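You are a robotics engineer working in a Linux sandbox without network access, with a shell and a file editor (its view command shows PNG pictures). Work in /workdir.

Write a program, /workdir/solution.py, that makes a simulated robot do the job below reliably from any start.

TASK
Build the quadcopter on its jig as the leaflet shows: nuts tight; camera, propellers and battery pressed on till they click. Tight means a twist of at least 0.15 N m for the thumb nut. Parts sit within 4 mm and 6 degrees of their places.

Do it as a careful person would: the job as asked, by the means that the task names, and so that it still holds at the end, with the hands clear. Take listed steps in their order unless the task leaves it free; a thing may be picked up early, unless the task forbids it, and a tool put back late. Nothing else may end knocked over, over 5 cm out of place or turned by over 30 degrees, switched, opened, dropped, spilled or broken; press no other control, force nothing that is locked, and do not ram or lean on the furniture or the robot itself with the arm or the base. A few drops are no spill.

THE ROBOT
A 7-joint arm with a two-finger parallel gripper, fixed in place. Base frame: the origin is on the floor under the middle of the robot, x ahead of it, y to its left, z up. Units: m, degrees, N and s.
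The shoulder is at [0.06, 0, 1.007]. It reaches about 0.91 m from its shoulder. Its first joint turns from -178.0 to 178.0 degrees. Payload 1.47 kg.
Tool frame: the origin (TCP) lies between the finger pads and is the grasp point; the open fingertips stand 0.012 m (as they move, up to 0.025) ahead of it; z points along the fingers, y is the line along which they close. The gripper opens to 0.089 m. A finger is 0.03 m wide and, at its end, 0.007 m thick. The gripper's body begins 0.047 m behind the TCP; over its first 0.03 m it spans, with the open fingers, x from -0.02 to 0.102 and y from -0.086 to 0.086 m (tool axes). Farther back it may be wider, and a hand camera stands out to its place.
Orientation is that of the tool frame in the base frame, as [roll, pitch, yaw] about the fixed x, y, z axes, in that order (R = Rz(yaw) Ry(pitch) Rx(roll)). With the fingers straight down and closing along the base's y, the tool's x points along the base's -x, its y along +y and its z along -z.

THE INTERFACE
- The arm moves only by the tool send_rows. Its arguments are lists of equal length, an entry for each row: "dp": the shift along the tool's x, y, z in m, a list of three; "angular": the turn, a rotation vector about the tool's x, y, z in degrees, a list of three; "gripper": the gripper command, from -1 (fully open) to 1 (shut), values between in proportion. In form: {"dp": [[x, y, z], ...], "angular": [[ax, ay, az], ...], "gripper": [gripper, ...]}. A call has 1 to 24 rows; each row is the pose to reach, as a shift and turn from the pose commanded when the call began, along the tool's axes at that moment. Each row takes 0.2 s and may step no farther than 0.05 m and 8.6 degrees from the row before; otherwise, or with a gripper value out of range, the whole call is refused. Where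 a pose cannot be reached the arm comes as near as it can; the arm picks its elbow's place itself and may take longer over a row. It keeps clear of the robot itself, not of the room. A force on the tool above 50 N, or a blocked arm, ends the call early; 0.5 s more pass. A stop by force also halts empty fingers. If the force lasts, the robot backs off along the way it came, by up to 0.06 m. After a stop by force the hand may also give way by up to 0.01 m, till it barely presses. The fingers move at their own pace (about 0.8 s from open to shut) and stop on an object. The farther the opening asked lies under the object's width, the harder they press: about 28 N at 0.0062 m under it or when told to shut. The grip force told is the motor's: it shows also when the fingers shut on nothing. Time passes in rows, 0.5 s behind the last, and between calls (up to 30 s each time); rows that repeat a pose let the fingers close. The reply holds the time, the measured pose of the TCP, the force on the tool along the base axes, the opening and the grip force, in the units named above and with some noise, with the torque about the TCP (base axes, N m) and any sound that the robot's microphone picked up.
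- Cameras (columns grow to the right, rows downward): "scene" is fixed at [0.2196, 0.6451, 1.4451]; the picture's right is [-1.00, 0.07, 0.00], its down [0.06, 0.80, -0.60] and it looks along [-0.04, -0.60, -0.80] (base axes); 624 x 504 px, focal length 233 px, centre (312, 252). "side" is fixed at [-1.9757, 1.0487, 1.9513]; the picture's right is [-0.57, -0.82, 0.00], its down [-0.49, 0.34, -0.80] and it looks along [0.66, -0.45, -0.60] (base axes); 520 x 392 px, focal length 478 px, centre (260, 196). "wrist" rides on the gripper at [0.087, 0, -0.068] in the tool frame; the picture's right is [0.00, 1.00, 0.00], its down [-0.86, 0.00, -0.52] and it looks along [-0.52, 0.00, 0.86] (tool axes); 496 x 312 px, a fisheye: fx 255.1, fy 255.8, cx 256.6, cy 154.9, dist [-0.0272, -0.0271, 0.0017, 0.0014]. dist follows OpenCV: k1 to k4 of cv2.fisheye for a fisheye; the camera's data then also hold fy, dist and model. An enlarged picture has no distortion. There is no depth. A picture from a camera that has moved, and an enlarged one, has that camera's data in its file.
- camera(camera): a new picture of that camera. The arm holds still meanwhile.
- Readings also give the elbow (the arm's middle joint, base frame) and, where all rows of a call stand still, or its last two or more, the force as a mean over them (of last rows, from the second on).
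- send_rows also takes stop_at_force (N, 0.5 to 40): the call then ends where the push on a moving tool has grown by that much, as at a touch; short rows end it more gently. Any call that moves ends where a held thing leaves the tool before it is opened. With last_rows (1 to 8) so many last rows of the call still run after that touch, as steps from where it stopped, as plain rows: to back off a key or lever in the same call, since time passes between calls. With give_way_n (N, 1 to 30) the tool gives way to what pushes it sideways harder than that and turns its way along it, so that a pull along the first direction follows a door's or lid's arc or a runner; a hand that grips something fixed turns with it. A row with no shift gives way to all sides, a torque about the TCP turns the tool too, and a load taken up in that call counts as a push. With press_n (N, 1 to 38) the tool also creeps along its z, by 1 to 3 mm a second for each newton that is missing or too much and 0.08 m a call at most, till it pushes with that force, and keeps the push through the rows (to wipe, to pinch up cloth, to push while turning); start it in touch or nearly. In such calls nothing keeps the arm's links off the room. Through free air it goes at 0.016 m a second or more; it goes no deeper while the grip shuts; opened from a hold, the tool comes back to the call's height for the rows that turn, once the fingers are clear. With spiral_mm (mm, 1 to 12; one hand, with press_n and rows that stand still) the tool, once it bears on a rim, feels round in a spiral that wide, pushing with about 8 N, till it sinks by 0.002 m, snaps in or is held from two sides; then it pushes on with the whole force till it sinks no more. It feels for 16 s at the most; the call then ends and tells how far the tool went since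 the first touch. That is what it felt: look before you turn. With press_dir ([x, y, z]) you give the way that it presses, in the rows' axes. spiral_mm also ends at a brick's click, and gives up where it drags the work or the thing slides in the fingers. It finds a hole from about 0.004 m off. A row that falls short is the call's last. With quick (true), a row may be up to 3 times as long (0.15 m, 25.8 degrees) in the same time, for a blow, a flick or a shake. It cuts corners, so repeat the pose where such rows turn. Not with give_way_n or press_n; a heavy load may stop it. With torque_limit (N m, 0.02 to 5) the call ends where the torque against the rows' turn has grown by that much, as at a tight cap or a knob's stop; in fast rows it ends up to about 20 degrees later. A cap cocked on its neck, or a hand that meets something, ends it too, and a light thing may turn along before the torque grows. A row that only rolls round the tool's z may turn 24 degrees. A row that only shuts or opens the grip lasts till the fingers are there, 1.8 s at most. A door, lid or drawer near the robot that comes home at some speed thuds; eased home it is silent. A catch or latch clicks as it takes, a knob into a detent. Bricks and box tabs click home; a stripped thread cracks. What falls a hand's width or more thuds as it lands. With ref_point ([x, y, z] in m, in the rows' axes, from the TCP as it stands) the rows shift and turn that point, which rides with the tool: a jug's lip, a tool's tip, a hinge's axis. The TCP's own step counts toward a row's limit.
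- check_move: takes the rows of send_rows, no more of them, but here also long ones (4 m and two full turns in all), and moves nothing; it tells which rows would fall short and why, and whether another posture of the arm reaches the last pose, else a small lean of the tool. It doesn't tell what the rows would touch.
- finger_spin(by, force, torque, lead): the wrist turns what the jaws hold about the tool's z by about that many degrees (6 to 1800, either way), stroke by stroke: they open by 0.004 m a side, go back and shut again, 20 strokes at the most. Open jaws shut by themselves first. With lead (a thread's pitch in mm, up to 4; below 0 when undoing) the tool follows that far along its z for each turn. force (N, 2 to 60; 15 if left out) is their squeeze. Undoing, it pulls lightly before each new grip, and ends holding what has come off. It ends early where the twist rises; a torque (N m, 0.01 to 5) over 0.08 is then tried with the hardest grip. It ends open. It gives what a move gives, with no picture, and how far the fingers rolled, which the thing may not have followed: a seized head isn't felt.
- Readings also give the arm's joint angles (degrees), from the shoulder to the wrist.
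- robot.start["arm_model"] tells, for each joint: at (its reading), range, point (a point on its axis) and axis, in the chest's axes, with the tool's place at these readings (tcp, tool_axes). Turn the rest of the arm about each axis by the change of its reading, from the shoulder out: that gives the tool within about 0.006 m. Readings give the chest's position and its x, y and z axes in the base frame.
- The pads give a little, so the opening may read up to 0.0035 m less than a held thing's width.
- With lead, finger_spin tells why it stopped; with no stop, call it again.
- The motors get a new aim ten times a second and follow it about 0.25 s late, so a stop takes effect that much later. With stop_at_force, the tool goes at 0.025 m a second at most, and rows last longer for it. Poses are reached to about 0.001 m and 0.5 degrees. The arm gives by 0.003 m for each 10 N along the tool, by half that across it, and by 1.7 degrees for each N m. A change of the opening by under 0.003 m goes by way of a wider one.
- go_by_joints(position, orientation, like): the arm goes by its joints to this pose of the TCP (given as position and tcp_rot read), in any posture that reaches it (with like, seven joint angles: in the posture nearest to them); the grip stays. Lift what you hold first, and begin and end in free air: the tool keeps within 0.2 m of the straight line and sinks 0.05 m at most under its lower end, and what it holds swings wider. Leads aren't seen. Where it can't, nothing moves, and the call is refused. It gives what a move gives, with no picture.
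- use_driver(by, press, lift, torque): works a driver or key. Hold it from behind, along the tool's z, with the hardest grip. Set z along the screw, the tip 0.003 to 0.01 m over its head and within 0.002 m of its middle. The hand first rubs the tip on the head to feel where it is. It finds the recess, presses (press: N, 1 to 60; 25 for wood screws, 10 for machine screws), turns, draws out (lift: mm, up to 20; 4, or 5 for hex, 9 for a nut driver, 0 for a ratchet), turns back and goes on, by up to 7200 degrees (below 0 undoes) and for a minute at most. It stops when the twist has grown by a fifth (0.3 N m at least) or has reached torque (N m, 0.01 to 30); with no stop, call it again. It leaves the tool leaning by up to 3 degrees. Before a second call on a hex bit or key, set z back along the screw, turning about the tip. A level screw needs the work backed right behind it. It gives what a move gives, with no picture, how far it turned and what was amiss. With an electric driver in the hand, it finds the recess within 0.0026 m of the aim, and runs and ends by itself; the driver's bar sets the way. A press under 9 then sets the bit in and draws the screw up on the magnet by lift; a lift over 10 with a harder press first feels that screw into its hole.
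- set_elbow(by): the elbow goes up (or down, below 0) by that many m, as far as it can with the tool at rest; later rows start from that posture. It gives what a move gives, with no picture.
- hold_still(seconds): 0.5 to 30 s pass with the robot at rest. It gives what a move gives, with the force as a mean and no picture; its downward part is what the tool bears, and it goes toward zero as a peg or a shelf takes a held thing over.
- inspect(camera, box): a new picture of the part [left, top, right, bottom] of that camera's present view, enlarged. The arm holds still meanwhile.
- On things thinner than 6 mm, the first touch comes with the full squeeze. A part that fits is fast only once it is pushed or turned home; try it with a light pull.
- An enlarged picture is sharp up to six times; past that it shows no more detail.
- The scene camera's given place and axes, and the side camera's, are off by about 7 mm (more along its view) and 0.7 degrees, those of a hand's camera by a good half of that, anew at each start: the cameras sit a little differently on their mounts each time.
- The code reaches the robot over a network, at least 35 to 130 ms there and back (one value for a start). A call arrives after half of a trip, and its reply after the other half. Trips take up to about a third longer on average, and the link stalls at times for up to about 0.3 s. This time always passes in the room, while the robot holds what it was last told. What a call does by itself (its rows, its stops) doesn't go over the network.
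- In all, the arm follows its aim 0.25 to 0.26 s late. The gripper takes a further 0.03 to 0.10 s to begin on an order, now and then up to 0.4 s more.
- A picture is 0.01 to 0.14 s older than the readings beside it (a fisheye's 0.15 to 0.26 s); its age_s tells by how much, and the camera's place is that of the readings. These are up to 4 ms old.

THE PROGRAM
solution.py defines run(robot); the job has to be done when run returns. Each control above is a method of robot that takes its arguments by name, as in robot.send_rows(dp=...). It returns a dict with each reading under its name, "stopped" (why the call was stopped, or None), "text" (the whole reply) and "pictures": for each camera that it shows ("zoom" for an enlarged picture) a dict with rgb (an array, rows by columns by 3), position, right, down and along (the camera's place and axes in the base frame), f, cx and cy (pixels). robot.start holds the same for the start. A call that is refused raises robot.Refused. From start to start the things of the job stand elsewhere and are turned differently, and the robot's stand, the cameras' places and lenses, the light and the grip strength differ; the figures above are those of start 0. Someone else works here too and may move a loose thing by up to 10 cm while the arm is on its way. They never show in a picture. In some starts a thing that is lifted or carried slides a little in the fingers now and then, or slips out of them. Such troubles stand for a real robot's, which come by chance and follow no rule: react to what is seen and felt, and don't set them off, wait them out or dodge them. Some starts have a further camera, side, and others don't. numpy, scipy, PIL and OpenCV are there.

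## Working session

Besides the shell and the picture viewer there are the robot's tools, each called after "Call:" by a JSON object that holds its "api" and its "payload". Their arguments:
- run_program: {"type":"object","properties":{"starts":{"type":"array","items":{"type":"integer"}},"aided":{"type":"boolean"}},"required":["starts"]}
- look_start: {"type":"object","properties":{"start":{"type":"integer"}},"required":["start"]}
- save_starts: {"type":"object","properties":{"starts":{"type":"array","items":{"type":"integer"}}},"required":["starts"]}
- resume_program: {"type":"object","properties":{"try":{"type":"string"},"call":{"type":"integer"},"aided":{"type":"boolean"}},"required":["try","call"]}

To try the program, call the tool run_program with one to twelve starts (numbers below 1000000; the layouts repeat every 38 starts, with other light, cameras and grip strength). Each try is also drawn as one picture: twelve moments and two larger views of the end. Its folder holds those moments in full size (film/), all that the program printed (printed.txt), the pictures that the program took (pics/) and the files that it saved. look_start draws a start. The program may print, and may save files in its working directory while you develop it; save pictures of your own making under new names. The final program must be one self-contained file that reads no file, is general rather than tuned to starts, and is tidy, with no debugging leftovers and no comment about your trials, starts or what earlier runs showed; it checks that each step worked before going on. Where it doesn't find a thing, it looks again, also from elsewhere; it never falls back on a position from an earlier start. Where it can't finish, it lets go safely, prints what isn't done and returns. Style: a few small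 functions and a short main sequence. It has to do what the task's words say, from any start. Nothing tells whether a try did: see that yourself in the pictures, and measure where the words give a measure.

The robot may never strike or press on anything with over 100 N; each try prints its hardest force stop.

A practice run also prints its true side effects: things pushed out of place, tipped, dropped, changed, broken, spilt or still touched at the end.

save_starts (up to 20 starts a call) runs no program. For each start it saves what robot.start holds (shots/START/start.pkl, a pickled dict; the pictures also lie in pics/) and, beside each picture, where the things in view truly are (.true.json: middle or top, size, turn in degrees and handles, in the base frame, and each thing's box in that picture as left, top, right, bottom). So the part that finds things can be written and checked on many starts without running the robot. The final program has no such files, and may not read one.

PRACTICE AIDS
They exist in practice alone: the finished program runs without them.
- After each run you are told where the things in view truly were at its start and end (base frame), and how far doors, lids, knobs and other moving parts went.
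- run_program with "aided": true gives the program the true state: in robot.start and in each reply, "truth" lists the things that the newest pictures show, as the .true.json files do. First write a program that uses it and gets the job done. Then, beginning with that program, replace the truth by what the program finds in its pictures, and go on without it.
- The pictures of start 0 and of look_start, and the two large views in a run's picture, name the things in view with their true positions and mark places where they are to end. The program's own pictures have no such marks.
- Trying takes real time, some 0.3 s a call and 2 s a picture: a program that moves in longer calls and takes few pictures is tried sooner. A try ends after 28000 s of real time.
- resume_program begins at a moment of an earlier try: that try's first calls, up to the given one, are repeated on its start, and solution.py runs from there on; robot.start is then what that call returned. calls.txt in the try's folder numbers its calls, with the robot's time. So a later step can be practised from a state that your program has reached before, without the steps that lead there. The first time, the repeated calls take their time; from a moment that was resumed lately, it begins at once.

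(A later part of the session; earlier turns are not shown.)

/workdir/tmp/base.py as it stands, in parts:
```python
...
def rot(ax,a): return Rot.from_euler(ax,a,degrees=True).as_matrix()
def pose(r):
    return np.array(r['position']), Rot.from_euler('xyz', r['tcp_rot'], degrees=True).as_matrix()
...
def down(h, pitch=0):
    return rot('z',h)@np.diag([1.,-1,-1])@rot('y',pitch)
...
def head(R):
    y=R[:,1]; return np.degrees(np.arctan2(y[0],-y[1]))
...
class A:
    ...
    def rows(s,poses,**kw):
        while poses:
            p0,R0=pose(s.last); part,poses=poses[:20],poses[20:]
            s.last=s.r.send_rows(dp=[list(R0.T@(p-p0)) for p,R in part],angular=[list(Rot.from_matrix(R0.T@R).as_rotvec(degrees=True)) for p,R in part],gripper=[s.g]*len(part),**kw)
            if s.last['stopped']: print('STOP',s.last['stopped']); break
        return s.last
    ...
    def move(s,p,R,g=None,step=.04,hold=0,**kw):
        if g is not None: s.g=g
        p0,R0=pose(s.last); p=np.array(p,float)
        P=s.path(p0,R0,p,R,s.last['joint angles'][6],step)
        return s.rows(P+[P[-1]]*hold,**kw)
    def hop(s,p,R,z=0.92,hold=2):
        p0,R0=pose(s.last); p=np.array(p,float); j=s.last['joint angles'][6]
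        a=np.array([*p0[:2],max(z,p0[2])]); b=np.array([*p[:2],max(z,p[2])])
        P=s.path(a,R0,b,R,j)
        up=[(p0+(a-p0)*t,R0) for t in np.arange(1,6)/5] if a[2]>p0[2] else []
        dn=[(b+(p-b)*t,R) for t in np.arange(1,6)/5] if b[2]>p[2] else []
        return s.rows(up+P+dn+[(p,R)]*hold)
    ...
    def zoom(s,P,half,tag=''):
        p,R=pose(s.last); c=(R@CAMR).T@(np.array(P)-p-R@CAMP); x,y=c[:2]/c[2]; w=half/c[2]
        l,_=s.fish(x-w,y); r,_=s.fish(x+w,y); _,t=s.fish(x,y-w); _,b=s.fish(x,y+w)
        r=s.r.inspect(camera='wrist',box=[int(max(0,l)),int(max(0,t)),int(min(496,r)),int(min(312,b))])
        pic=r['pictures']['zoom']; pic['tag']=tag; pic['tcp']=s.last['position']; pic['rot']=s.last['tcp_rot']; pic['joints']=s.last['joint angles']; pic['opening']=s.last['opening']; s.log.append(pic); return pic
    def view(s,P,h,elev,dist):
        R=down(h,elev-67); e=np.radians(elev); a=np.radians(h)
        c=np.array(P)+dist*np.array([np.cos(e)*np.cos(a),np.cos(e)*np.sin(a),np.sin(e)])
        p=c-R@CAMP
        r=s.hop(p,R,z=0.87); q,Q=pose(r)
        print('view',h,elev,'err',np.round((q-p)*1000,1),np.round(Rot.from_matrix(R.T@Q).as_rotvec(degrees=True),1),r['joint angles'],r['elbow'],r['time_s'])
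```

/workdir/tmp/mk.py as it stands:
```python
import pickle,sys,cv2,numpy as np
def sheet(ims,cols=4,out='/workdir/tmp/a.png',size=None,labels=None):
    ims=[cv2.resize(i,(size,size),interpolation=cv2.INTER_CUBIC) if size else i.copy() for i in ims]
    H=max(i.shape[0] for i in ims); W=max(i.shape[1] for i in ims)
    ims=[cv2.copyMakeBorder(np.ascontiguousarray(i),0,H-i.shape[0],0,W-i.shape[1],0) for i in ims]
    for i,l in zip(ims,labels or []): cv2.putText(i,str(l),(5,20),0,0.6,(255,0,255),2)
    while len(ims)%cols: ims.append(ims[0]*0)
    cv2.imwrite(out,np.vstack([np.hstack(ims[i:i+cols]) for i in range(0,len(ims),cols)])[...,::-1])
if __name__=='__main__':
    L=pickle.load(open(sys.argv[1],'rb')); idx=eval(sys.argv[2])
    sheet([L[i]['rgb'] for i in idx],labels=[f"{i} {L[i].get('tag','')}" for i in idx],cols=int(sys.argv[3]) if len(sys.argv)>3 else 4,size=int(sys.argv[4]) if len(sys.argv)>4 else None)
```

Call:
{"api": "run_program", "payload": {"starts": [2,5], "aided": true}}

```text
start 2: the program crashed; ended at 56 s after 31 calls; force stops 0; side effects: none; picture: runs/006_start2/film.png
truly, at the start (base frame, m): bottom plate middle [0.625, 0.362, 0.768], turned 50.0 degrees; red motor arm middle [0.237, 0.667, 0.76], turned -146.0 degrees; yellow motor arm middle [0.299, 0.576, 0.761], turned 140.0 degrees; yellow motor arm middle [0.329, 0.213, 0.755], turned -27.0 degrees; red motor arm middle [0.168, 0.506, 0.766], turned 173.0 degrees; spacer sleeve middle [0.231, 0.289, 0.752], turned 40.0 degrees; spacer sleeve middle [0.627, 0.124, 0.758], turned 12.0 degrees; clamp plate middle [0.673, 0.246, 0.761], turned 139.0 degrees; speed controller board middle [0.532, 0.171, 0.756], turned -45.0 degrees; flight controller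 board middle [0.578, 0.115, 0.756], turned -45.0 degrees; top plate middle [0.736, 0.136, 0.759], turned -45.0 degrees; red propeller middle [0.447, 0.491, 0.746], turned -166.0 degrees; yellow propeller middle [0.336, 0.356, 0.746], turned 19.0 degrees; yellow propeller middle [0.157, 0.482, 0.751], turned 40.0 degrees; red propeller middle [0.344, 0.703, 0.744], turned -52.0 degrees; thumb nut middle [0.465, 0.275, 0.754], turned 57.0 degrees
truly, at the end (base frame, m): bottom plate middle [0.625, 0.362, 0.768], turned 50.0 degrees; red motor arm middle [0.237, 0.667, 0.76], turned -146.0 degrees; yellow motor arm middle [0.299, 0.576, 0.761], turned 140.0 degrees; yellow motor arm middle [0.329, 0.213, 0.755], turned -27.0 degrees; red motor arm middle [0.168, 0.506, 0.766], turned 173.0 degrees; spacer sleeve middle [0.231, 0.289, 0.752], turned 40.0 degrees; spacer sleeve middle [0.627, 0.124, 0.758], turned 12.0 degrees; clamp plate middle [0.673, 0.246, 0.761], turned 139.0 degrees; speed controller board middle [0.532, 0.171, 0.756], turned -45.0 degrees; flight controller board middle [0.578, 0.115, 0.756], turned -45.0 degrees; top plate middle [0.736, 0.136, 0.759], turned -45.0 degrees; red propeller middle [0.447, 0.491, 0.746], turned -166.0 degrees; yellow propeller middle [0.336, 0.356, 0.746], turned 19.0 degrees; yellow propeller middle [0.157, 0.482, 0.751], turned 40.0 degrees; red propeller middle [0.344, 0.703, 0.744], turned -52.0 degrees; thumb nut middle [0.465, 0.275, 0.754], turned 57.0 degrees
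view 135 65 err [-0.1  1.2  0.5] [ 0.  -0.1  0.1] [41.1, 15.7, -0.4, 113.5, -2.6, 50.7, -92.5] [0.1594, 0.0862, 1.2779] 2.4
view 45 65 err [-0.2 -1.3 -0.8] [-0.  -0.1 -0.3] [51.7, 16.4, -12.1, 112.8, 4.0, 53.4, -7.7] [0.1484, 0.098, 1.2716] 6.3
view -45 65 err [-0.2  0.2 -0.2] [ 0.1 -0.2  0.2] [59.5, 16.6, -20.7, 113.5, 10.3, 51.4, 78.4] [0.1443, 0.1039, 1.2727] 9.9
view -110 65 err [ 0.1 -0.4  1. ] [-0.   0.2 -0.1] [69.9, 17.7, -31.6, 114.2, 13.2, 49.8, 141.1] [0.1344, 0.1145, 1.2713] 13.0
view 140 85 err [ 0.3  0.  -1.1] [0.2 0.  0.1] [41.7, 36.5, 19.7, 95.1, 8.5, 48.1, -88.0] [0.2074, 0.1541, 1.2123] 24.0
view 140 50 err [ 0.1 -0.1  0.7] [-0.3 -0.3 -0. ] [67.7, 42.9, 7.6, 76.6, -22.7, 69.3, -56.7] [0.1425, 0.2226, 1.1874] 28.4
view 50 50 err [ 0.1  0.1 -0.8] [-0.1  0.2  0.1] [65.3, 54.8, 0.8, 54.2, 3.8, 87.2, 15.3] [0.1729, 0.247, 1.131] 34.8
view -40 50 err [-1.1  0.6  1.3] [0.2 0.2 0.1] [71.1, 35.3, -10.4, 91.5, 28.2, 53.2, 85.9] [0.1377, 0.1967, 1.2158] 41.1
view 180 50 err [-0.8 -0.2  0.1] [-0.2 -0.1  0.2] [61.4, 34.6, 13.2, 93.5, -30.9, 51.2, -88.5] [0.1477, 0.1883, 1.2183] 51.9
Traceback (most recent call last):
  File "solution.py", line 69, in run
    a.view(P,h,e,0.16 if e>40 else 0.19)
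    ~~~~~~^^^^^^^^^^^^^^^^^^^^^^^^^^^^^^
  File "solution.py", line 54, in view
    r=s.hop(p,R,z=0.87); q,Q=pose(r)
  File "solution.py", line 41, in hop
    return s.rows(up+P+dn+[(p,R)]*hold)
           ~~~~~~^^^^^^^^^^^^^^^^^^^^^^
  File "solution.py", line 19, in rows
    s.last=s.r.send_rows(dp=[list(R0.T@(p-p0)) for p,R in part],angular=[list(Rot.from_matrix(R0.T@R).as_rotvec(degrees=True)) for p,R in part],gripper=[s.g]*len(part),**kw)
           ~~~~~~~~~~~~~^^^^^^^^^^^^^^^^^^^^^^^^^^^^^^^^^^^^^^^^^^^^^^^^^^^^^^^^^^^^^^^^^^^^^^^^^^^^^^^^^^^^^^^^^^^^^^^^^^^^^^^^^^^^^^^^^^^^^^^^^^^^^^^^^^^^^^^^^^^^^^^^^^^^^
Refused: row 1 steps farther than a row can; nothing moved

start 5: the program ran to its end; ended at 103 s after 60 calls; force stops 0; side effects: none; picture: runs/006_start5/film.png
truly, at the start (base frame, m): bottom plate middle [0.636, 0.341, 0.769], turned 58.0 degrees; red motor arm middle [0.224, 0.336, 0.761], turned -111.0 degrees; yellow motor arm middle [0.461, 0.477, 0.755], turned 165.0 degrees; yellow motor arm middle [0.359, 0.535, 0.762], turned -110.0 degrees; red motor arm middle [0.582, 0.208, 0.763], turned 169.0 degrees; spacer sleeve middle [0.362, 0.217, 0.752], turned -140.0 degrees; spacer sleeve middle [0.427, 0.139, 0.752], turned 108.0 degrees; clamp plate middle [0.739, 0.101, 0.766], turned -17.0 degrees; speed controller board middle [0.605, 0.094, 0.756], turned -45.0 degrees; flight controller board middle [0.651, 0.039, 0.756], turned -45.0 degrees; top plate middle [0.809, 0.061, 0.759], turned -45.0 degrees; red propeller middle [0.48, 0.368, 0.749], turned 146.0 degrees; yellow propeller middle [0.218, 0.515, 0.746], turned 52.0 degrees; yellow propeller middle [0.546, 0.448, 0.744], turned 47.0 degrees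; red propeller middle [0.321, 0.519, 0.753], turned -40.0 degrees; thumb nut middle [0.612, -0.091, 0.746], turned -103.0 degrees
truly, at the end (base frame, m): bottom plate middle [0.636, 0.341, 0.769], turned 58.0 degrees; red motor arm middle [0.225, 0.336, 0.761], turned -111.0 degrees; yellow motor arm middle [0.461, 0.477, 0.755], turned 165.0 degrees; yellow motor arm middle [0.36, 0.536, 0.762], turned -109.0 degrees; red motor arm middle [0.582, 0.208, 0.763], turned 169.0 degrees; spacer sleeve middle [0.362, 0.217, 0.752], turned -140.0 degrees; spacer sleeve middle [0.427, 0.139, 0.752], turned 108.0 degrees; clamp plate middle [0.739, 0.101, 0.766], turned -17.0 degrees; speed controller board middle [0.605, 0.094, 0.756], turned -45.0 degrees; flight controller board middle [0.651, 0.039, 0.756], turned -45.0 degrees; top plate middle [0.809, 0.061, 0.759], turned -45.0 degrees; red propeller middle [0.48, 0.368, 0.75], turned 145.0 degrees; yellow propeller middle [0.218, 0.515, 0.746], turned 51.0 degrees; yellow propeller middle [0.546, 0.448, 0.744], turned 47.0 degrees; red propeller middle [0.322, 0.519, 0.753], turned -40.0 degrees; thumb nut middle [0.612, -0.091, 0.746], turned -103.0 degrees
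: the force on the tool changed by as much as was asked; the commanded pose now lies on the row's line, as far along as the tool got 70.9
STOP stopped in row 9: the force on the tool changed by as much as was asked; the commanded pose now lies on the row's line, as far along as the tool got
-0.5 [0.3, 0.4501, 0.7718] 0.0673 [-0.5, 0.9, 0.7] stopped in row 9: the force on the tool changed by as much as was asked; the commanded pose now lies on the row's line, as far along as the tool got 75.4
STOP stopped in row 10: the force on the tool changed by as much as was asked; the commanded pose now lies on the row's line, as far along as the tool got
0 [0.2993, 0.4498, 0.7698] 0.0442 [-1.1, 0.4, -0.1] stopped in row 10: the force on the tool changed by as much as was asked; the commanded pose now lies on the row's line, as far along as the tool got 79.9
STOP stopped in row 9: the force on the tool changed by as much as was asked; the commanded pose now lies on the row's line, as far along as the tool got
0.5 [0.3011, 0.4501, 0.7711] 0.0223 [0.1, 0.8, 0.0] stopped in row 9: the force on the tool changed by as much as was asked; the commanded pose now lies on the row's line, as far along as the tool got 84.1
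STOP stopped in row 9: the force on the tool changed by as much as was asked; the commanded pose now lies on the row's line, as far along as the tool got
0.8 [0.3004, 0.4508, 0.7711] 0.009 [-0.1, -0.2, -0.2] stopped in row 9: the force on the tool changed by as much as was asked; the commanded pose now lies on the row's line, as far along as the tool got 88.3
STOP stopped in row 10: the force on the tool changed by as much as was asked; the commanded pose now lies on the row's line, as far along as the tool got
1 [0.2996, 0.4478, 0.7702] 0.0 [0.5, 0.6, 0.6] stopped in row 10: the force on the tool changed by as much as was asked; the commanded pose now lies on the row's line, as far along as the tool got 92.7
time_s: 92.7
position: [0.2996, 0.4478, 0.7702]
tcp_rot: [179.9, -0.3, 45.1]
ft_force: [0.5, 0.6, 0.6]
moment: [0.01, 0.0, 0.03]
opening: 0.0
grip_force: 23.0
joint angles: [68.8, 24.8, -7.0, 120.0, 4.7, 35.2, 13.5]
elbow: [0.1267, 0.1537, 1.251]
joints allow a turn about the tool's z of: [200.0, -230.0]
chest position: [-0.0001, -0.0001, 1.007]
chest axes: [[1.0, 0.0, 0.0], [0.0, 1.0, 0.0], [0.0, 0.0, 1.0]]
stopped in row 10: the force on the tool changed by as much as was asked; the commanded pose now lies on the row's line, as far along as the tool got
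```

```bash
cd /workdir; ls runs/
```

```text
002_start1
003_start2
004_start2
005_start0
006_start2
006_start5
```

```bash
cd /workdir; grep -v STOP runs/006_start5/printed.txt | cut -c1-110 | head -17; python3 tmp/mk.py runs/006_start5/log.pkl "[4,5,6,7,8,9,10,11,12,13,14,15,16,18,19,21,22,23,24]" 5 390
```

```text
view 135 65 err [1.  0.1 0.2] [ 0.2 -0.2 -0.3] [24.6, 18.1, 4.8, 110.3, -4.7, 51.3, -103.1] [0.187, 0.0623, 1.
view 45 65 err [-1.   0.9 -0.6] [0.  0.1 0.4] [33.7, 18.4, -5.1, 109.5, 1.3, 54.0, -16.5] [0.1777, 0.0765, 1.2
view -45 65 err [-0.  -0.8  0.5] [ 0.1 -0.1  0.1] [45.0, 18.8, -17.9, 110.1, 9.6, 52.9, 67.2] [0.1709, 0.0901,
view -110 65 err [ 0.5 -0.4 -1. ] [-0.1 -0.1 -0.2] [52.7, 19.6, -26.1, 110.9, 13.0, 50.5, 129.6] [0.1645, 0.09
view 90 85 err [2.2 0.7 0.2] [-0.2 -0.1 -0.2] [33.1, 7.1, -34.6, 132.8, 31.2, 46.0, -114.4] [0.1417, 0.018, 1.
view 135 50 err [-0.4 -0.1  0.5] [-0.  -0.3 -0.1] [42.6, -0.3, -25.0, 140.3, -27.7, 34.9, -95.4] [0.1077, 0.01
view 45 50 err [-0.9  1.7 -0.7] [-0.3  0.2  0.1] [42.2, 18.0, -27.7, 114.8, -0.4, 63.7, -30.1] [0.179, 0.0733,
view -45 50 err [-1.1  0.4  0.3] [ 0.2 -0.  -0.1] [40.6, 16.1, -38.3, 119.2, 25.5, 62.5, 32.6] [0.174, 0.0537,
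view -100 45 err [-0.3  1.7  0.4] [ 0.1 -0.1  0.1] [42.2, 2.9, -41.0, 137.1, 36.4, 42.1, 73.7] [0.1206, 0.0101
view 135 28 err [ 1.1 -0.6  1.3] [-0.1 -0.2 -0.2] [49.7, 1.2, -18.7, 144.0, -62.4, 43.3, -53.8] [0.1095, 0.033
-1 [0.3003, 0.4506, 0.7581] 0.0887 [0.3, -0.3, 0.8] stopped in row 15: the force on the tool changed by as muc
-0.5 [0.3, 0.4501, 0.7718] 0.0673 [-0.5, 0.9, 0.7] stopped in row 9: the force on the tool changed by as much 
0 [0.2993, 0.4498, 0.7698] 0.0442 [-1.1, 0.4, -0.1] stopped in row 10: the force on the tool changed by as muc
0.5 [0.3011, 0.4501, 0.7711] 0.0223 [0.1, 0.8, 0.0] stopped in row 9: the force on the tool changed by as much
0.8 [0.3004, 0.4508, 0.7711] 0.009 [-0.1, -0.2, -0.2] stopped in row 9: the force on the tool changed by as mu
1 [0.2996, 0.4478, 0.7702] 0.0 [0.5, 0.6, 0.6] stopped in row 10: the force on the tool changed by as much as 
time_s: 92.7
```

View /workdir/tmp/a.png

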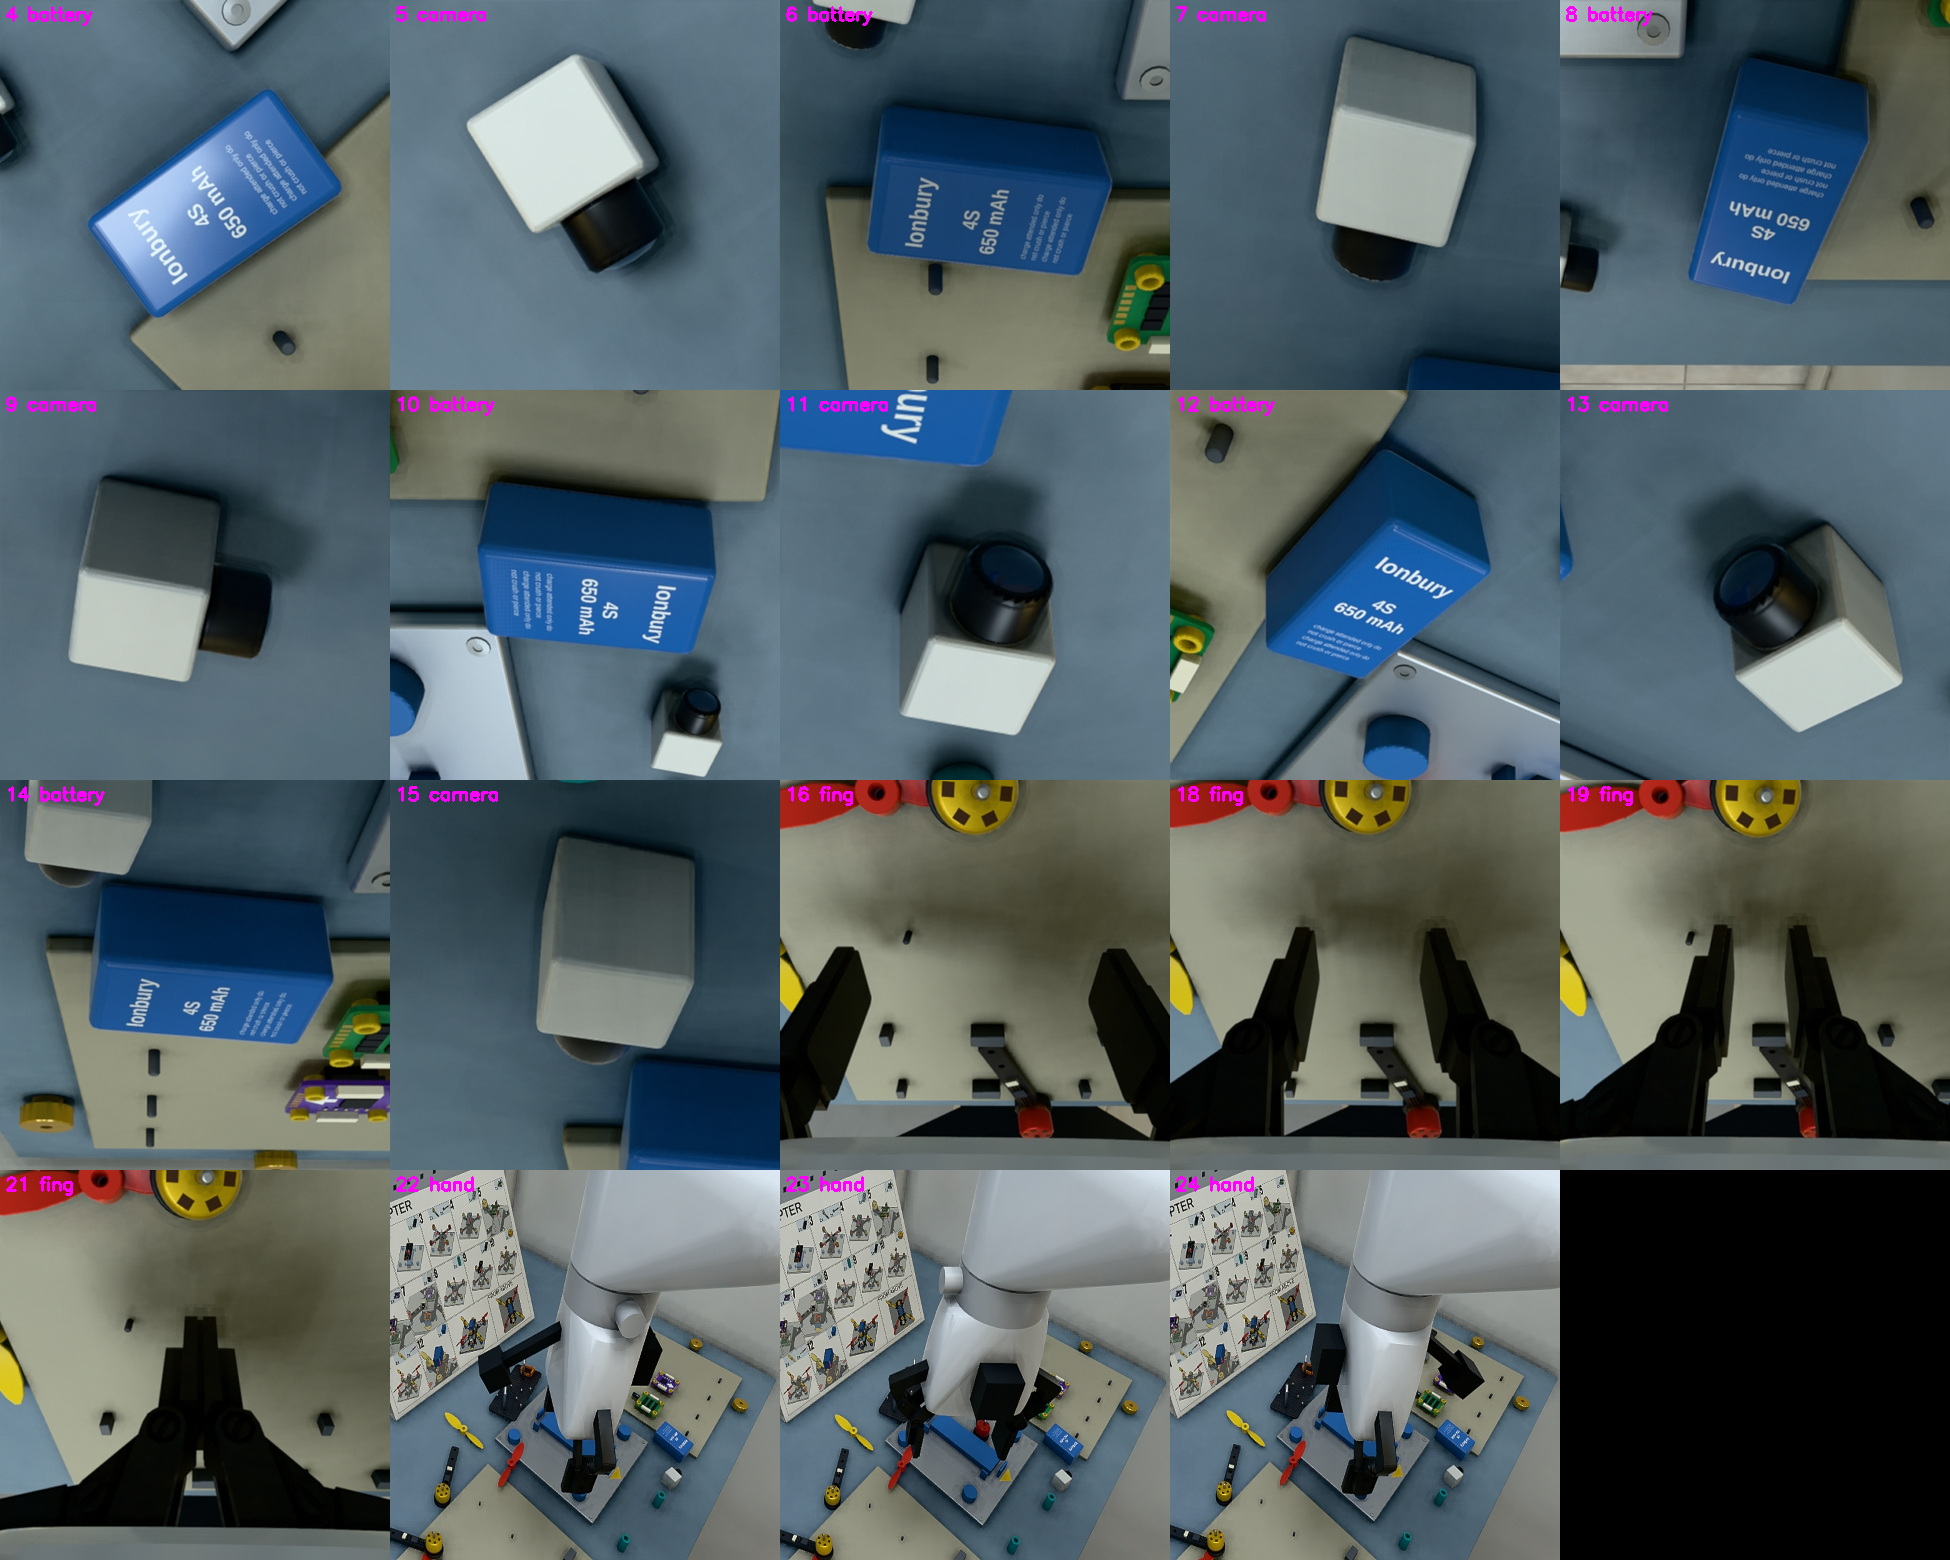

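```bash
cd /workdir; cat > tmp/far.py <<'E'
import json,sys,glob,pickle,numpy as np
for s in range(20):
    seen={}
    for f in glob.glob(f'shots/{s}/pics/*.true.json'):
        for t in json.load(open(f))['things']:
            seen[(t['name'],tuple(t['centre']))]=t
    e=[t for t in seen.values() if t['name'].startswith('speed')][0]; a=np.radians(e['yaw']); ex=np.array([np.cos(a),np.sin(a),0]); ey=np.array([-np.sin(a),np.cos(a),0])
    for t in seen.values():
        c=np.array(t['centre']); r=np.hypot(c[0]-.06,c[1]); az=np.degrees(np.arctan2(c[1],c[0]-.06)); X=(c-e['centre'])@ex
        if r>0.70 or X>0.19 or r<.27: print(s,t['name'],'r %.3f'%r,'rel yaw %.0f'%((t['yaw']-az+180)%360-180),'tilt',t['tilt'],'X %.3f Y %.3f'%(X,(c-e['centre'])@ey))
m=pickle.load(open('shots/1/start.pkl','rb'))['arm_model']; print(m)
E
python3 tmp/far.py
```

```text
0 red motor arm r 0.736 rel yaw 145 tilt 3 X -0.511 Y 0.223
0 spacer sleeve r 0.710 rel yaw -113 tilt 0 X 0.228 Y 0.100
0 yellow propeller r 0.726 rel yaw 174 tilt 18 X -0.419 Y 0.246
1 red motor arm r 0.723 rel yaw -45 tilt 4 X -0.473 Y 0.180
2 red propeller r 0.758 rel yaw -120 tilt 0 X -0.509 Y 0.243
3 yellow motor arm r 0.710 rel yaw 93 tilt 15 X -0.534 Y 0.207
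4 spacer sleeve r 0.234 rel yaw 137 tilt 0 X -0.211 Y -0.134
4 thumb nut r 0.633 rel yaw -54 tilt 0 X 0.209 Y 0.021
5 top plate r 0.751 rel yaw -50 tilt 0 X 0.168 Y 0.121
6 yellow motor arm r 0.734 rel yaw 119 tilt 0 X -0.451 Y 0.245
6 red propeller r 0.754 rel yaw 143 tilt 0 X -0.594 Y 0.202
7 yellow propeller r 0.779 rel yaw -136 tilt 0 X -0.515 Y 0.268
7 thumb nut r 0.830 rel yaw -73 tilt 0 X 0.074 Y 0.325
8 spacer sleeve r 0.554 rel yaw -134 tilt 0 X 0.235 Y 0.025
9 red motor arm r 0.737 rel yaw -112 tilt 6 X -0.570 Y 0.178
9 clamp plate r 0.628 rel yaw 153 tilt 9 X 0.233 Y -0.012
9 yellow propeller r 0.760 rel yaw 46 tilt 1 X -0.615 Y 0.177
10 red propeller r 0.785 rel yaw -75 tilt 0 X -0.445 Y 0.300
10 thumb nut r 0.788 rel yaw 3 tilt 0 X 0.149 Y 0.245
11 yellow motor arm r 0.798 rel yaw 67 tilt 0 X -0.365 Y 0.345
11 red propeller r 0.852 rel yaw 170 tilt 0 X -0.429 Y 0.385
11 thumb nut r 0.655 rel yaw 146 tilt 0 X 0.247 Y 0.035
12 yellow motor arm r 0.774 rel yaw 123 tilt 4 X -0.581 Y 0.120
12 red propeller r 0.818 rel yaw 114 tilt 0 X -0.409 Y 0.263
13 top plate r 0.714 rel yaw -47 tilt 0 X 0.168 Y 0.120
13 thumb nut r 0.726 rel yaw 13 tilt 0 X 0.256 Y 0.041
16 red motor arm r 0.731 rel yaw -136 tilt 0 X -0.330 Y 0.198
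16 yellow motor arm r 0.788 rel yaw -49 tilt 7 X -0.528 Y 0.172
16 yellow propeller r 0.786 rel yaw 87 tilt 5 X -0.477 Y 0.198
17 yellow propeller r 0.246 rel yaw 82 tilt 0 X -0.331 Y -0.160
19 spacer sleeve r 0.517 rel yaw 22 tilt 0 X 0.259 Y -0.060
19 spacer sleeve r 0.270 rel yaw -40 tilt 0 X -0.290 Y -0.133
19 red propeller r 0.260 rel yaw -110 tilt 0 X -0.207 Y -0.112
19 thumb nut r 0.251 rel yaw 148 tilt 0 X -0.109 Y -0.121
{'at': [46.51, -13.22, -10.19, 116.66, -2.39, 76.38, -142.86], 'range': [[-175.0, 175.0], [-116.0, 118.0], [-175.0, 175.0], [-3.0, 181.0], [-175.0, 175.0], [-95.0, 178.0], [-175.0, 175.0]], 'point': [[0.06, 0.0, 0.0], [0.06, 0.0, 0.0], [0.0139, -0.0486, 0.2852], [0.0552, -0.0185, 0.2971], [0.3371, 0.1909, 0.2916], [0.3371, 0.1909, 0.2916], [0.3976, 0.2368, 0.1946]], 'axis': [[0.0, 0.0, 1.0], [-0.7255, 0.6883, 0.0], [-0.1574, -0.1659, 0.9735], [-0.5955, 0.8024, 0.0405], [0.7747, 0.5868, -0.2356], [-0.6038, 0.7971, 0.0], [-0.0001, 0.0, -1.0]], 'slides': [False, False, False, False, False, False, False], 'tcp': [0.3976, 0.2368, 0.0448], 'tool_axes': [[-1.0, 0.0, 0.0001], [0.0, 1.0, 0.0], [-0.0001, 0.0, -1.0]]}
```

```bash
cd /workdir; cat tmp/base.py > solution.py; cat >> solution.py <<'E'
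import sys
def run(robot):
    t0=time.time()
    sys.stdout=open('out.txt','w')
    a=A(robot)
    c=robot.start['pictures']['scene']
    def ray(u,v,z):
        d=c['along']+c['right']*(u-c['cx'])/c['f']+c['down']*(v-c['cy'])/c['f']; return c['position']+d*(z-c['position'][2])/d[2]
    two=abs(robot.start['position'][0]-0.3623)<1e-3
    try:
      if two:
        J=ray(391,291,.755)
        for h,e in ((135,65),(45,65),(-45,65),(-110,65)):
            a.view(J,h,e,0.2); a.zoom(J,0.11,'jig')
        for P,n,half,hs in (((.329,.213,.75),'arm',.04,((63,85),(63,50),(63,28),(-27,50),(-117,50),(153,50))),((.344,.703,.745),'prop',.035,((180,70),(180,45),(215,45),(215,25),(145,50))),):
            P=np.array(P); d=rot('z',{.329:-27,.344:-52}[P[0]])[:,0]
            for h,e in hs:
                a.view(P,h,e,0.16 if e>40 else 0.19)
                for s in (-1,1): a.zoom(P+d*s*.026,half,n)
        for P,n in (((.465,.275,.754),'nut'),((.231,.289,.752),'sleeve')):
            for h,e in ((90,85),(90,55),(-30,40),(0,60)):
                a.view(P,h,e,0.16); a.zoom(P,0.022,n)
      else:
        E=np.array([.51,.11,.74])+[-.046,.055,0]; ex=rot('z',-45)[:,0]; ey=rot('z',-45)[:,1]
        J=E-0.175*ex+.06*ey
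        for h,e in ((135,65),(45,65),(-45,65),(-110,65)):
            a.view(J,h,e,0.2); a.zoom(J,0.11,'jig')
        for Y in (-.05,.12):
            a.view(E+.24*ex+Y*ey,135,60,.2); a.zoom(E+.26*ex+Y*ey,.12,'end')
            p=E+.2*ex+Y*ey+[0,0,.1]; R=down(135,-50)
            a.hop(p,R); a.move(p,R,g=1,hold=5)
            for k in range(3):
                p,_=pose(a.last)
                r=a.rows([(p+ex*.003*i,R) for i in range(1,21)],stop_at_force=3)
                if r['stopped']: break
            print('wall',Y,(np.array(r['position'])-E)@ex,r['position'],r['ft_force'],r['tcp_rot'])
            a.move(E+.15*ex+Y*ey+[0,0,.13],R,g=-1)
        p=np.array([.35,.35,.87]); a.hop(p,down(200))
        for h in list(range(200,290,10))+list(range(280,40,-40)):
            r=a.rows([(p,down(h+d)) for d in (( -5,0,0) if h<285 and h>=head(pose(a.last)[1])%360-1 else range(max(0,int(head(pose(a.last)[1])%360-h-7)),-1,-1)[::6])]+[(p,down(h))])
            print(h,round(head(pose(r)[1])%360,1),r['position'],r['joint angles'],r['elbow'],r['time_s'],r['stopped'],r['text'].split('\n')[-1] if 'chest axes' not in r['text'].split('\n')[-1] else '')
        r=robot.set_elbow(by=0.3); print(r['text']); a.last=r
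    finally:
        pickle.dump(a.log,open('log.pkl','wb')); sys.stdout.flush(); sys.stdout=sys.__stdout__; print(t0,time.time())
E
```

```text
(no output)
```

Call:
{"api": "run_program", "payload": {"starts": [2,3]}}

```text
start 2: the program crashed; ended at 60 s after 33 calls; force stops 0; side effects: none; picture: runs/007_start2/film.png
truly, at the start (base frame, m): bottom plate middle [0.625, 0.362, 0.768], turned 50.0 degrees; red motor arm middle [0.237, 0.667, 0.76], turned -146.0 degrees; yellow motor arm middle [0.299, 0.576, 0.761], turned 140.0 degrees; yellow motor arm middle [0.329, 0.213, 0.755], turned -27.0 degrees; red motor arm middle [0.168, 0.506, 0.766], turned 173.0 degrees; spacer sleeve middle [0.231, 0.289, 0.752], turned 40.0 degrees; spacer sleeve middle [0.627, 0.124, 0.758], turned 12.0 degrees; clamp plate middle [0.673, 0.246, 0.761], turned 139.0 degrees; speed controller board middle [0.532, 0.171, 0.756], turned -45.0 degrees; flight controller board middle [0.578, 0.115, 0.756], turned -45.0 degrees; top plate middle [0.736, 0.136, 0.759], turned -45.0 degrees; red propeller middle [0.447, 0.491, 0.746], turned -166.0 degrees; yellow propeller middle [0.336, 0.356, 0.746], turned 19.0 degrees; yellow propeller middle [0.157, 0.482, 0.751], turned 40.0 degrees; red propeller middle [0.344, 0.703, 0.744], turned -52.0 degrees; thumb nut middle [0.465, 0.275, 0.754], turned 57.0 degrees
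truly, at the end (base frame, m): bottom plate middle [0.625, 0.362, 0.768], turned 50.0 degrees; red motor arm middle [0.237, 0.667, 0.76], turned -146.0 degrees; yellow motor arm middle [0.299, 0.576, 0.761], turned 140.0 degrees; yellow motor arm middle [0.329, 0.213, 0.755], turned -27.0 degrees; red motor arm middle [0.168, 0.506, 0.766], turned 173.0 degrees; spacer sleeve middle [0.231, 0.289, 0.752], turned 40.0 degrees; spacer sleeve middle [0.627, 0.124, 0.758], turned 12.0 degrees; clamp plate middle [0.673, 0.246, 0.761], turned 139.0 degrees; speed controller board middle [0.532, 0.171, 0.756], turned -45.0 degrees; flight controller board middle [0.578, 0.115, 0.756], turned -45.0 degrees; top plate middle [0.736, 0.136, 0.759], turned -45.0 degrees; red propeller middle [0.447, 0.491, 0.746], turned -166.0 degrees; yellow propeller middle [0.336, 0.356, 0.746], turned 19.0 degrees; yellow propeller middle [0.157, 0.482, 0.751], turned 40.0 degrees; red propeller middle [0.344, 0.703, 0.744], turned -52.0 degrees; thumb nut middle [0.465, 0.275, 0.754], turned 57.0 degrees
1797867712.1526904 1797867777.745292
Traceback (most recent call last):
  File "solution.py", line 73, in run
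    a.view(P,h,e,0.16 if e>40 else 0.19)
    ~~~~~~^^^^^^^^^^^^^^^^^^^^^^^^^^^^^^
  File "solution.py", line 54, in view
    r=s.hop(p,R,z=0.87); q,Q=pose(r)
  File "solution.py", line 41, in hop
    return s.rows(up+P+dn+[(p,R)]*hold)
           ~~~~~~^^^^^^^^^^^^^^^^^^^^^^
  File "solution.py", line 19, in rows
    s.last=s.r.send_rows(dp=[list(R0.T@(p-p0)) for p,R in part],angular=[list(Rot.from_matrix(R0.T@R).as_rotvec(degrees=True)) for p,R in part],gripper=[s.g]*len(part),**kw)
           ~~~~~~~~~~~~~^^^^^^^^^^^^^^^^^^^^^^^^^^^^^^^^^^^^^^^^^^^^^^^^^^^^^^^^^^^^^^^^^^^^^^^^^^^^^^^^^^^^^^^^^^^^^^^^^^^^^^^^^^^^^^^^^^^^^^^^^^^^^^^^^^^^^^^^^^^^^^^^^^^^^
Refused: row 1 steps farther than a row can; nothing moved

start 3: the program ran to its end; ended at 93 s after 44 calls; force stops 0; side effects: none; picture: runs/007_start3/film.png
truly, at the start (base frame, m): bottom plate middle [0.534, 0.281, 0.776], turned 147.0 degrees; red motor arm middle [0.189, 0.249, 0.755], turned 149.0 degrees; yellow motor arm middle [0.3, 0.455, 0.766], turned -164.0 degrees; yellow motor arm middle [0.233, 0.689, 0.758], turned 169.0 degrees; red motor arm middle [0.184, 0.484, 0.761], turned -120.0 degrees; spacer sleeve middle [0.578, 0.059, 0.758], turned -6.0 degrees; spacer sleeve middle [0.598, 0.197, 0.758], turned -82.0 degrees; clamp plate middle [0.709, 0.247, 0.751], turned 47.0 degrees; speed controller board middle [0.464, 0.165, 0.756], turned -45.0 degrees; flight controller board middle [0.51, 0.11, 0.756], turned -45.0 degrees; top plate middle [0.668, 0.132, 0.759], turned -45.0 degrees; red propeller middle [0.478, 0.453, 0.744], turned 143.0 degrees; yellow propeller middle [0.227, 0.665, 0.748], turned -36.0 degrees; yellow propeller middle [0.102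, 0.593, 0.75], turned -105.0 degrees; red propeller middle [0.274, 0.43, 0.751], turned -66.0 degrees; thumb nut middle [0.342, 0.144, 0.746], turned 39.0 degrees
truly, at the end (base frame, m): bottom plate middle [0.534, 0.281, 0.776], turned 147.0 degrees; red motor arm middle [0.189, 0.249, 0.755], turned 149.0 degrees; yellow motor arm middle [0.3, 0.455, 0.766], turned -164.0 degrees; yellow motor arm middle [0.233, 0.689, 0.758], turned 169.0 degrees; red motor arm middle [0.184, 0.484, 0.761], turned -120.0 degrees; spacer sleeve middle [0.578, 0.059, 0.758], turned -6.0 degrees; spacer sleeve middle [0.598, 0.197, 0.758], turned -82.0 degrees; clamp plate middle [0.709, 0.247, 0.751], turned 47.0 degrees; speed controller board middle [0.464, 0.165, 0.756], turned -45.0 degrees; flight controller board middle [0.51, 0.11, 0.756], turned -45.0 degrees; top plate middle [0.668, 0.132, 0.759], turned -45.0 degrees; red propeller middle [0.478, 0.453, 0.744], turned 143.0 degrees; yellow propeller middle [0.227, 0.665, 0.748], turned -36.0 degrees; yellow propeller middle [0.102, 0.593, 0.75], turned -105.0 degrees; red propeller middle [0.274, 0.43, 0.751], turned -66.0 degrees; thumb nut middle [0.342, 0.144, 0.746], turned 39.0 degrees
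1797867712.1332586 1797867793.87375
```

```bash
cd /workdir; cat runs/007_start3/out.txt | cut -c1-250;  python3 tmp/mk.py runs/007_start2/log.pkl "[4,5,6,7,8,9,14,15,16,17,18,19,22,23,26,27,28,30,31,32]" 5 390
```

```text
view 135 65 err [-0.4 -0.5  0.7] [ 0.1  0.2 -0. ] [45.5, 7.3, 0.3, 127.7, -2.6, 45.3, -87.3] [0.1179, 0.0635, 1.2893] 3.4
view 45 65 err [ 0.1 -0.3 -0. ] [-0.1  0.1  0.3] [48.1, 7.6, -2.4, 126.9, 0.3, 47.4, 0.8] [0.1212, 0.0618, 1.2913] 9.6
view -45 65 err [-1.4 -1.4 -0. ] [ 0.2 -0.1  0.2] [50.6, 6.9, -5.1, 128.4, 3.9, 44.5, 88.0] [0.1172, 0.0639, 1.2932] 15.8
view -110 65 err [-0.4  0.6 -0.7] [ 0.1  0.1 -0.1] [59.1, 7.4, -13.4, 128.5, 3.6, 42.6, 153.1] [0.1166, 0.0728, 1.2903] 21.3
view 135 60 err [ 0.  -2.   0.1] [ 0.  -0.1  0.4] [12.0, 17.3, -15.4, 116.4, -0.5, 41.6, -136.8] [0.1949, 0.0153, 1.2715] 32.7
STOP stopped in row 20: the force on the tool changed by as much as was asked; the commanded pose now lies on the row's line, as far along as the tool got
wall -0.05 0.26007387412041216 [0.6127, -0.0541, 0.8396] [1.5, 0.7, -0.4] [-179.8, 50.2, 134.9]
view 135 60 err [-0.8 -0.7 -1.5] [ 0.3 -0.1 -0.1] [7.5, 40.5, 2.0, 79.0, -8.6, 56.9, -121.6] [0.2864, 0.0328, 1.1948] 48.5
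STOP stopped in row 2: the force on the tool changed by as much as was asked; the commanded pose now lies on the row's line, as far along as the tool got
wall 0.12 0.2603567168328868 [0.7326, 0.0654, 0.8398] [0.1, -0.3, 0.1] [-179.4, 49.9, 135.3]
200 200.1 [0.3492, 0.3499, 0.8696] [46.5, 4.4, 4.0, 129.0, -0.5, 46.4, -149.2] [0.1102, 0.0583, 1.292] 70.0 None 
210 210.0 [0.3497, 0.3505, 0.8698] [45.9, 4.6, 4.6, 128.8, -0.6, 46.4, -159.2] [0.1102, 0.0583, 1.292] 71.3 None 
220 220.0 [0.3508, 0.3494, 0.871] [45.1, 4.5, 5.1, 128.5, -0.2, 47.0, -169.7] [0.1088, 0.0564, 1.2932] 72.7 None 
230 229.9 [0.3496, 0.3502, 0.8692] [9.2, 6.5, 41.9, 128.3, -6.4, 47.3, -174.6] [0.1291, 0.0471, 1.2929] 74.2 None 
240 240.0 [0.3503, 0.3501, 0.8704] [-22.2, 15.7, 74.4, 128.3, -19.7, 48.8, -175.1] [0.1648, 0.0115, 1.2861] 75.5 None 
250 249.9 [0.3503, 0.3498, 0.8696] [-26.7, 26.5, 81.3, 126.7, -32.9, 54.1, -175.4] [0.2065, -0.0153, 1.265] 76.9 None 
260 260.1 [0.3499, 0.35, 0.8714] [-28.9, 41.2, 88.1, 125.1, -47.7, 63.2, -175.2] [0.2548, -0.05, 1.2259] 78.2 None 
270 270.0 [0.3502, 0.3504, 0.8688] [-27.5, 63.6, 95.5, 123.2, -64.9, 79.9, -175.2] [0.3144, -0.0722, 1.1432] 79.6 None 
280 277.1 [0.3498, 0.3496, 0.8702] [-18.7, 99.4, 111.6, 121.5, -87.0, 113.2, -175.5] [0.3513, -0.0452, 0.977] 80.6 None 
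280 277.0 [0.3504, 0.3487, 0.8691] [-17.7, 101.6, 112.7, 121.0, -88.1, 115.6, -175.4] [0.3505, -0.0384, 0.9714] 81.5 None 
240 240.0 [0.3491, 0.3502, 0.8698] [-19.4, 96.7, 110.0, 121.5, -85.3, 110.8, -138.3] [0.3513, -0.0525, 0.9902] 83.3 None 
200 200.3 [0.3511, 0.3505, 0.8696] [-20.0, 96.1, 109.6, 121.5, -85.0, 109.6, -99.0] [0.3523, -0.0523, 0.9928] 85.2 None 
160 159.8 [0.3502, 0.3494, 0.87] [-20.1, 95.3, 109.3, 121.4, -84.4, 109.3, -58.4] [0.349, -0.0546, 0.9957] 87.2 None 
120 119.9 [0.3491, 0.3506, 0.8689] [-20.6, 93.6, 108.2, 121.4, -83.2, 107.4, -18.6] [0.3544, -0.059, 1.0051] 89.1 None 
80 80.1 [0.3499, 0.3503, 0.8713] [-21.2, 91.8, 107.7, 121.5, -82.2, 106.0, 20.9] [0.3514, -0.058, 1.0134] 91.1 None 
time_s: 93.1
position: [0.3506, 0.3501, 0.8717]
tcp_rot: [-180.0, 0.0, 80.2]
ft_force: [-0.1, 0.5, -0.6]
moment: [0.03, 0.01, -0.01]
opening: 0.0889
grip_force: 0.0
joint angles: [-20.1, 14.5, 72.4, 127.9, -18.4, 49.1, -16.2]
elbow: [0.162, 0.0131, 1.2895]
out of reach, approached as far as the arm can: row 1
chest position: [-0.0, -0.0001, 1.007]
chest axes: [[1.0, 0.0, 0.0], [0.0, 1.0, 0.0], [0.0, 0.0, 1.0]]Traceback (most recent call last):
  File "/workdir/tmp/mk.py", line 11, in <module>
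    sheet([L[i]['rgb'] for i in idx],labels=[f"{i} {L[i].get('tag','')}" for i in idx],cols=int(sys.argv[3]) if len(sys.argv)>3 else 4,size=int(sys.argv[4]) if len(sys.argv)>4 else None)
           ~^^^
IndexError: list index out of range
```

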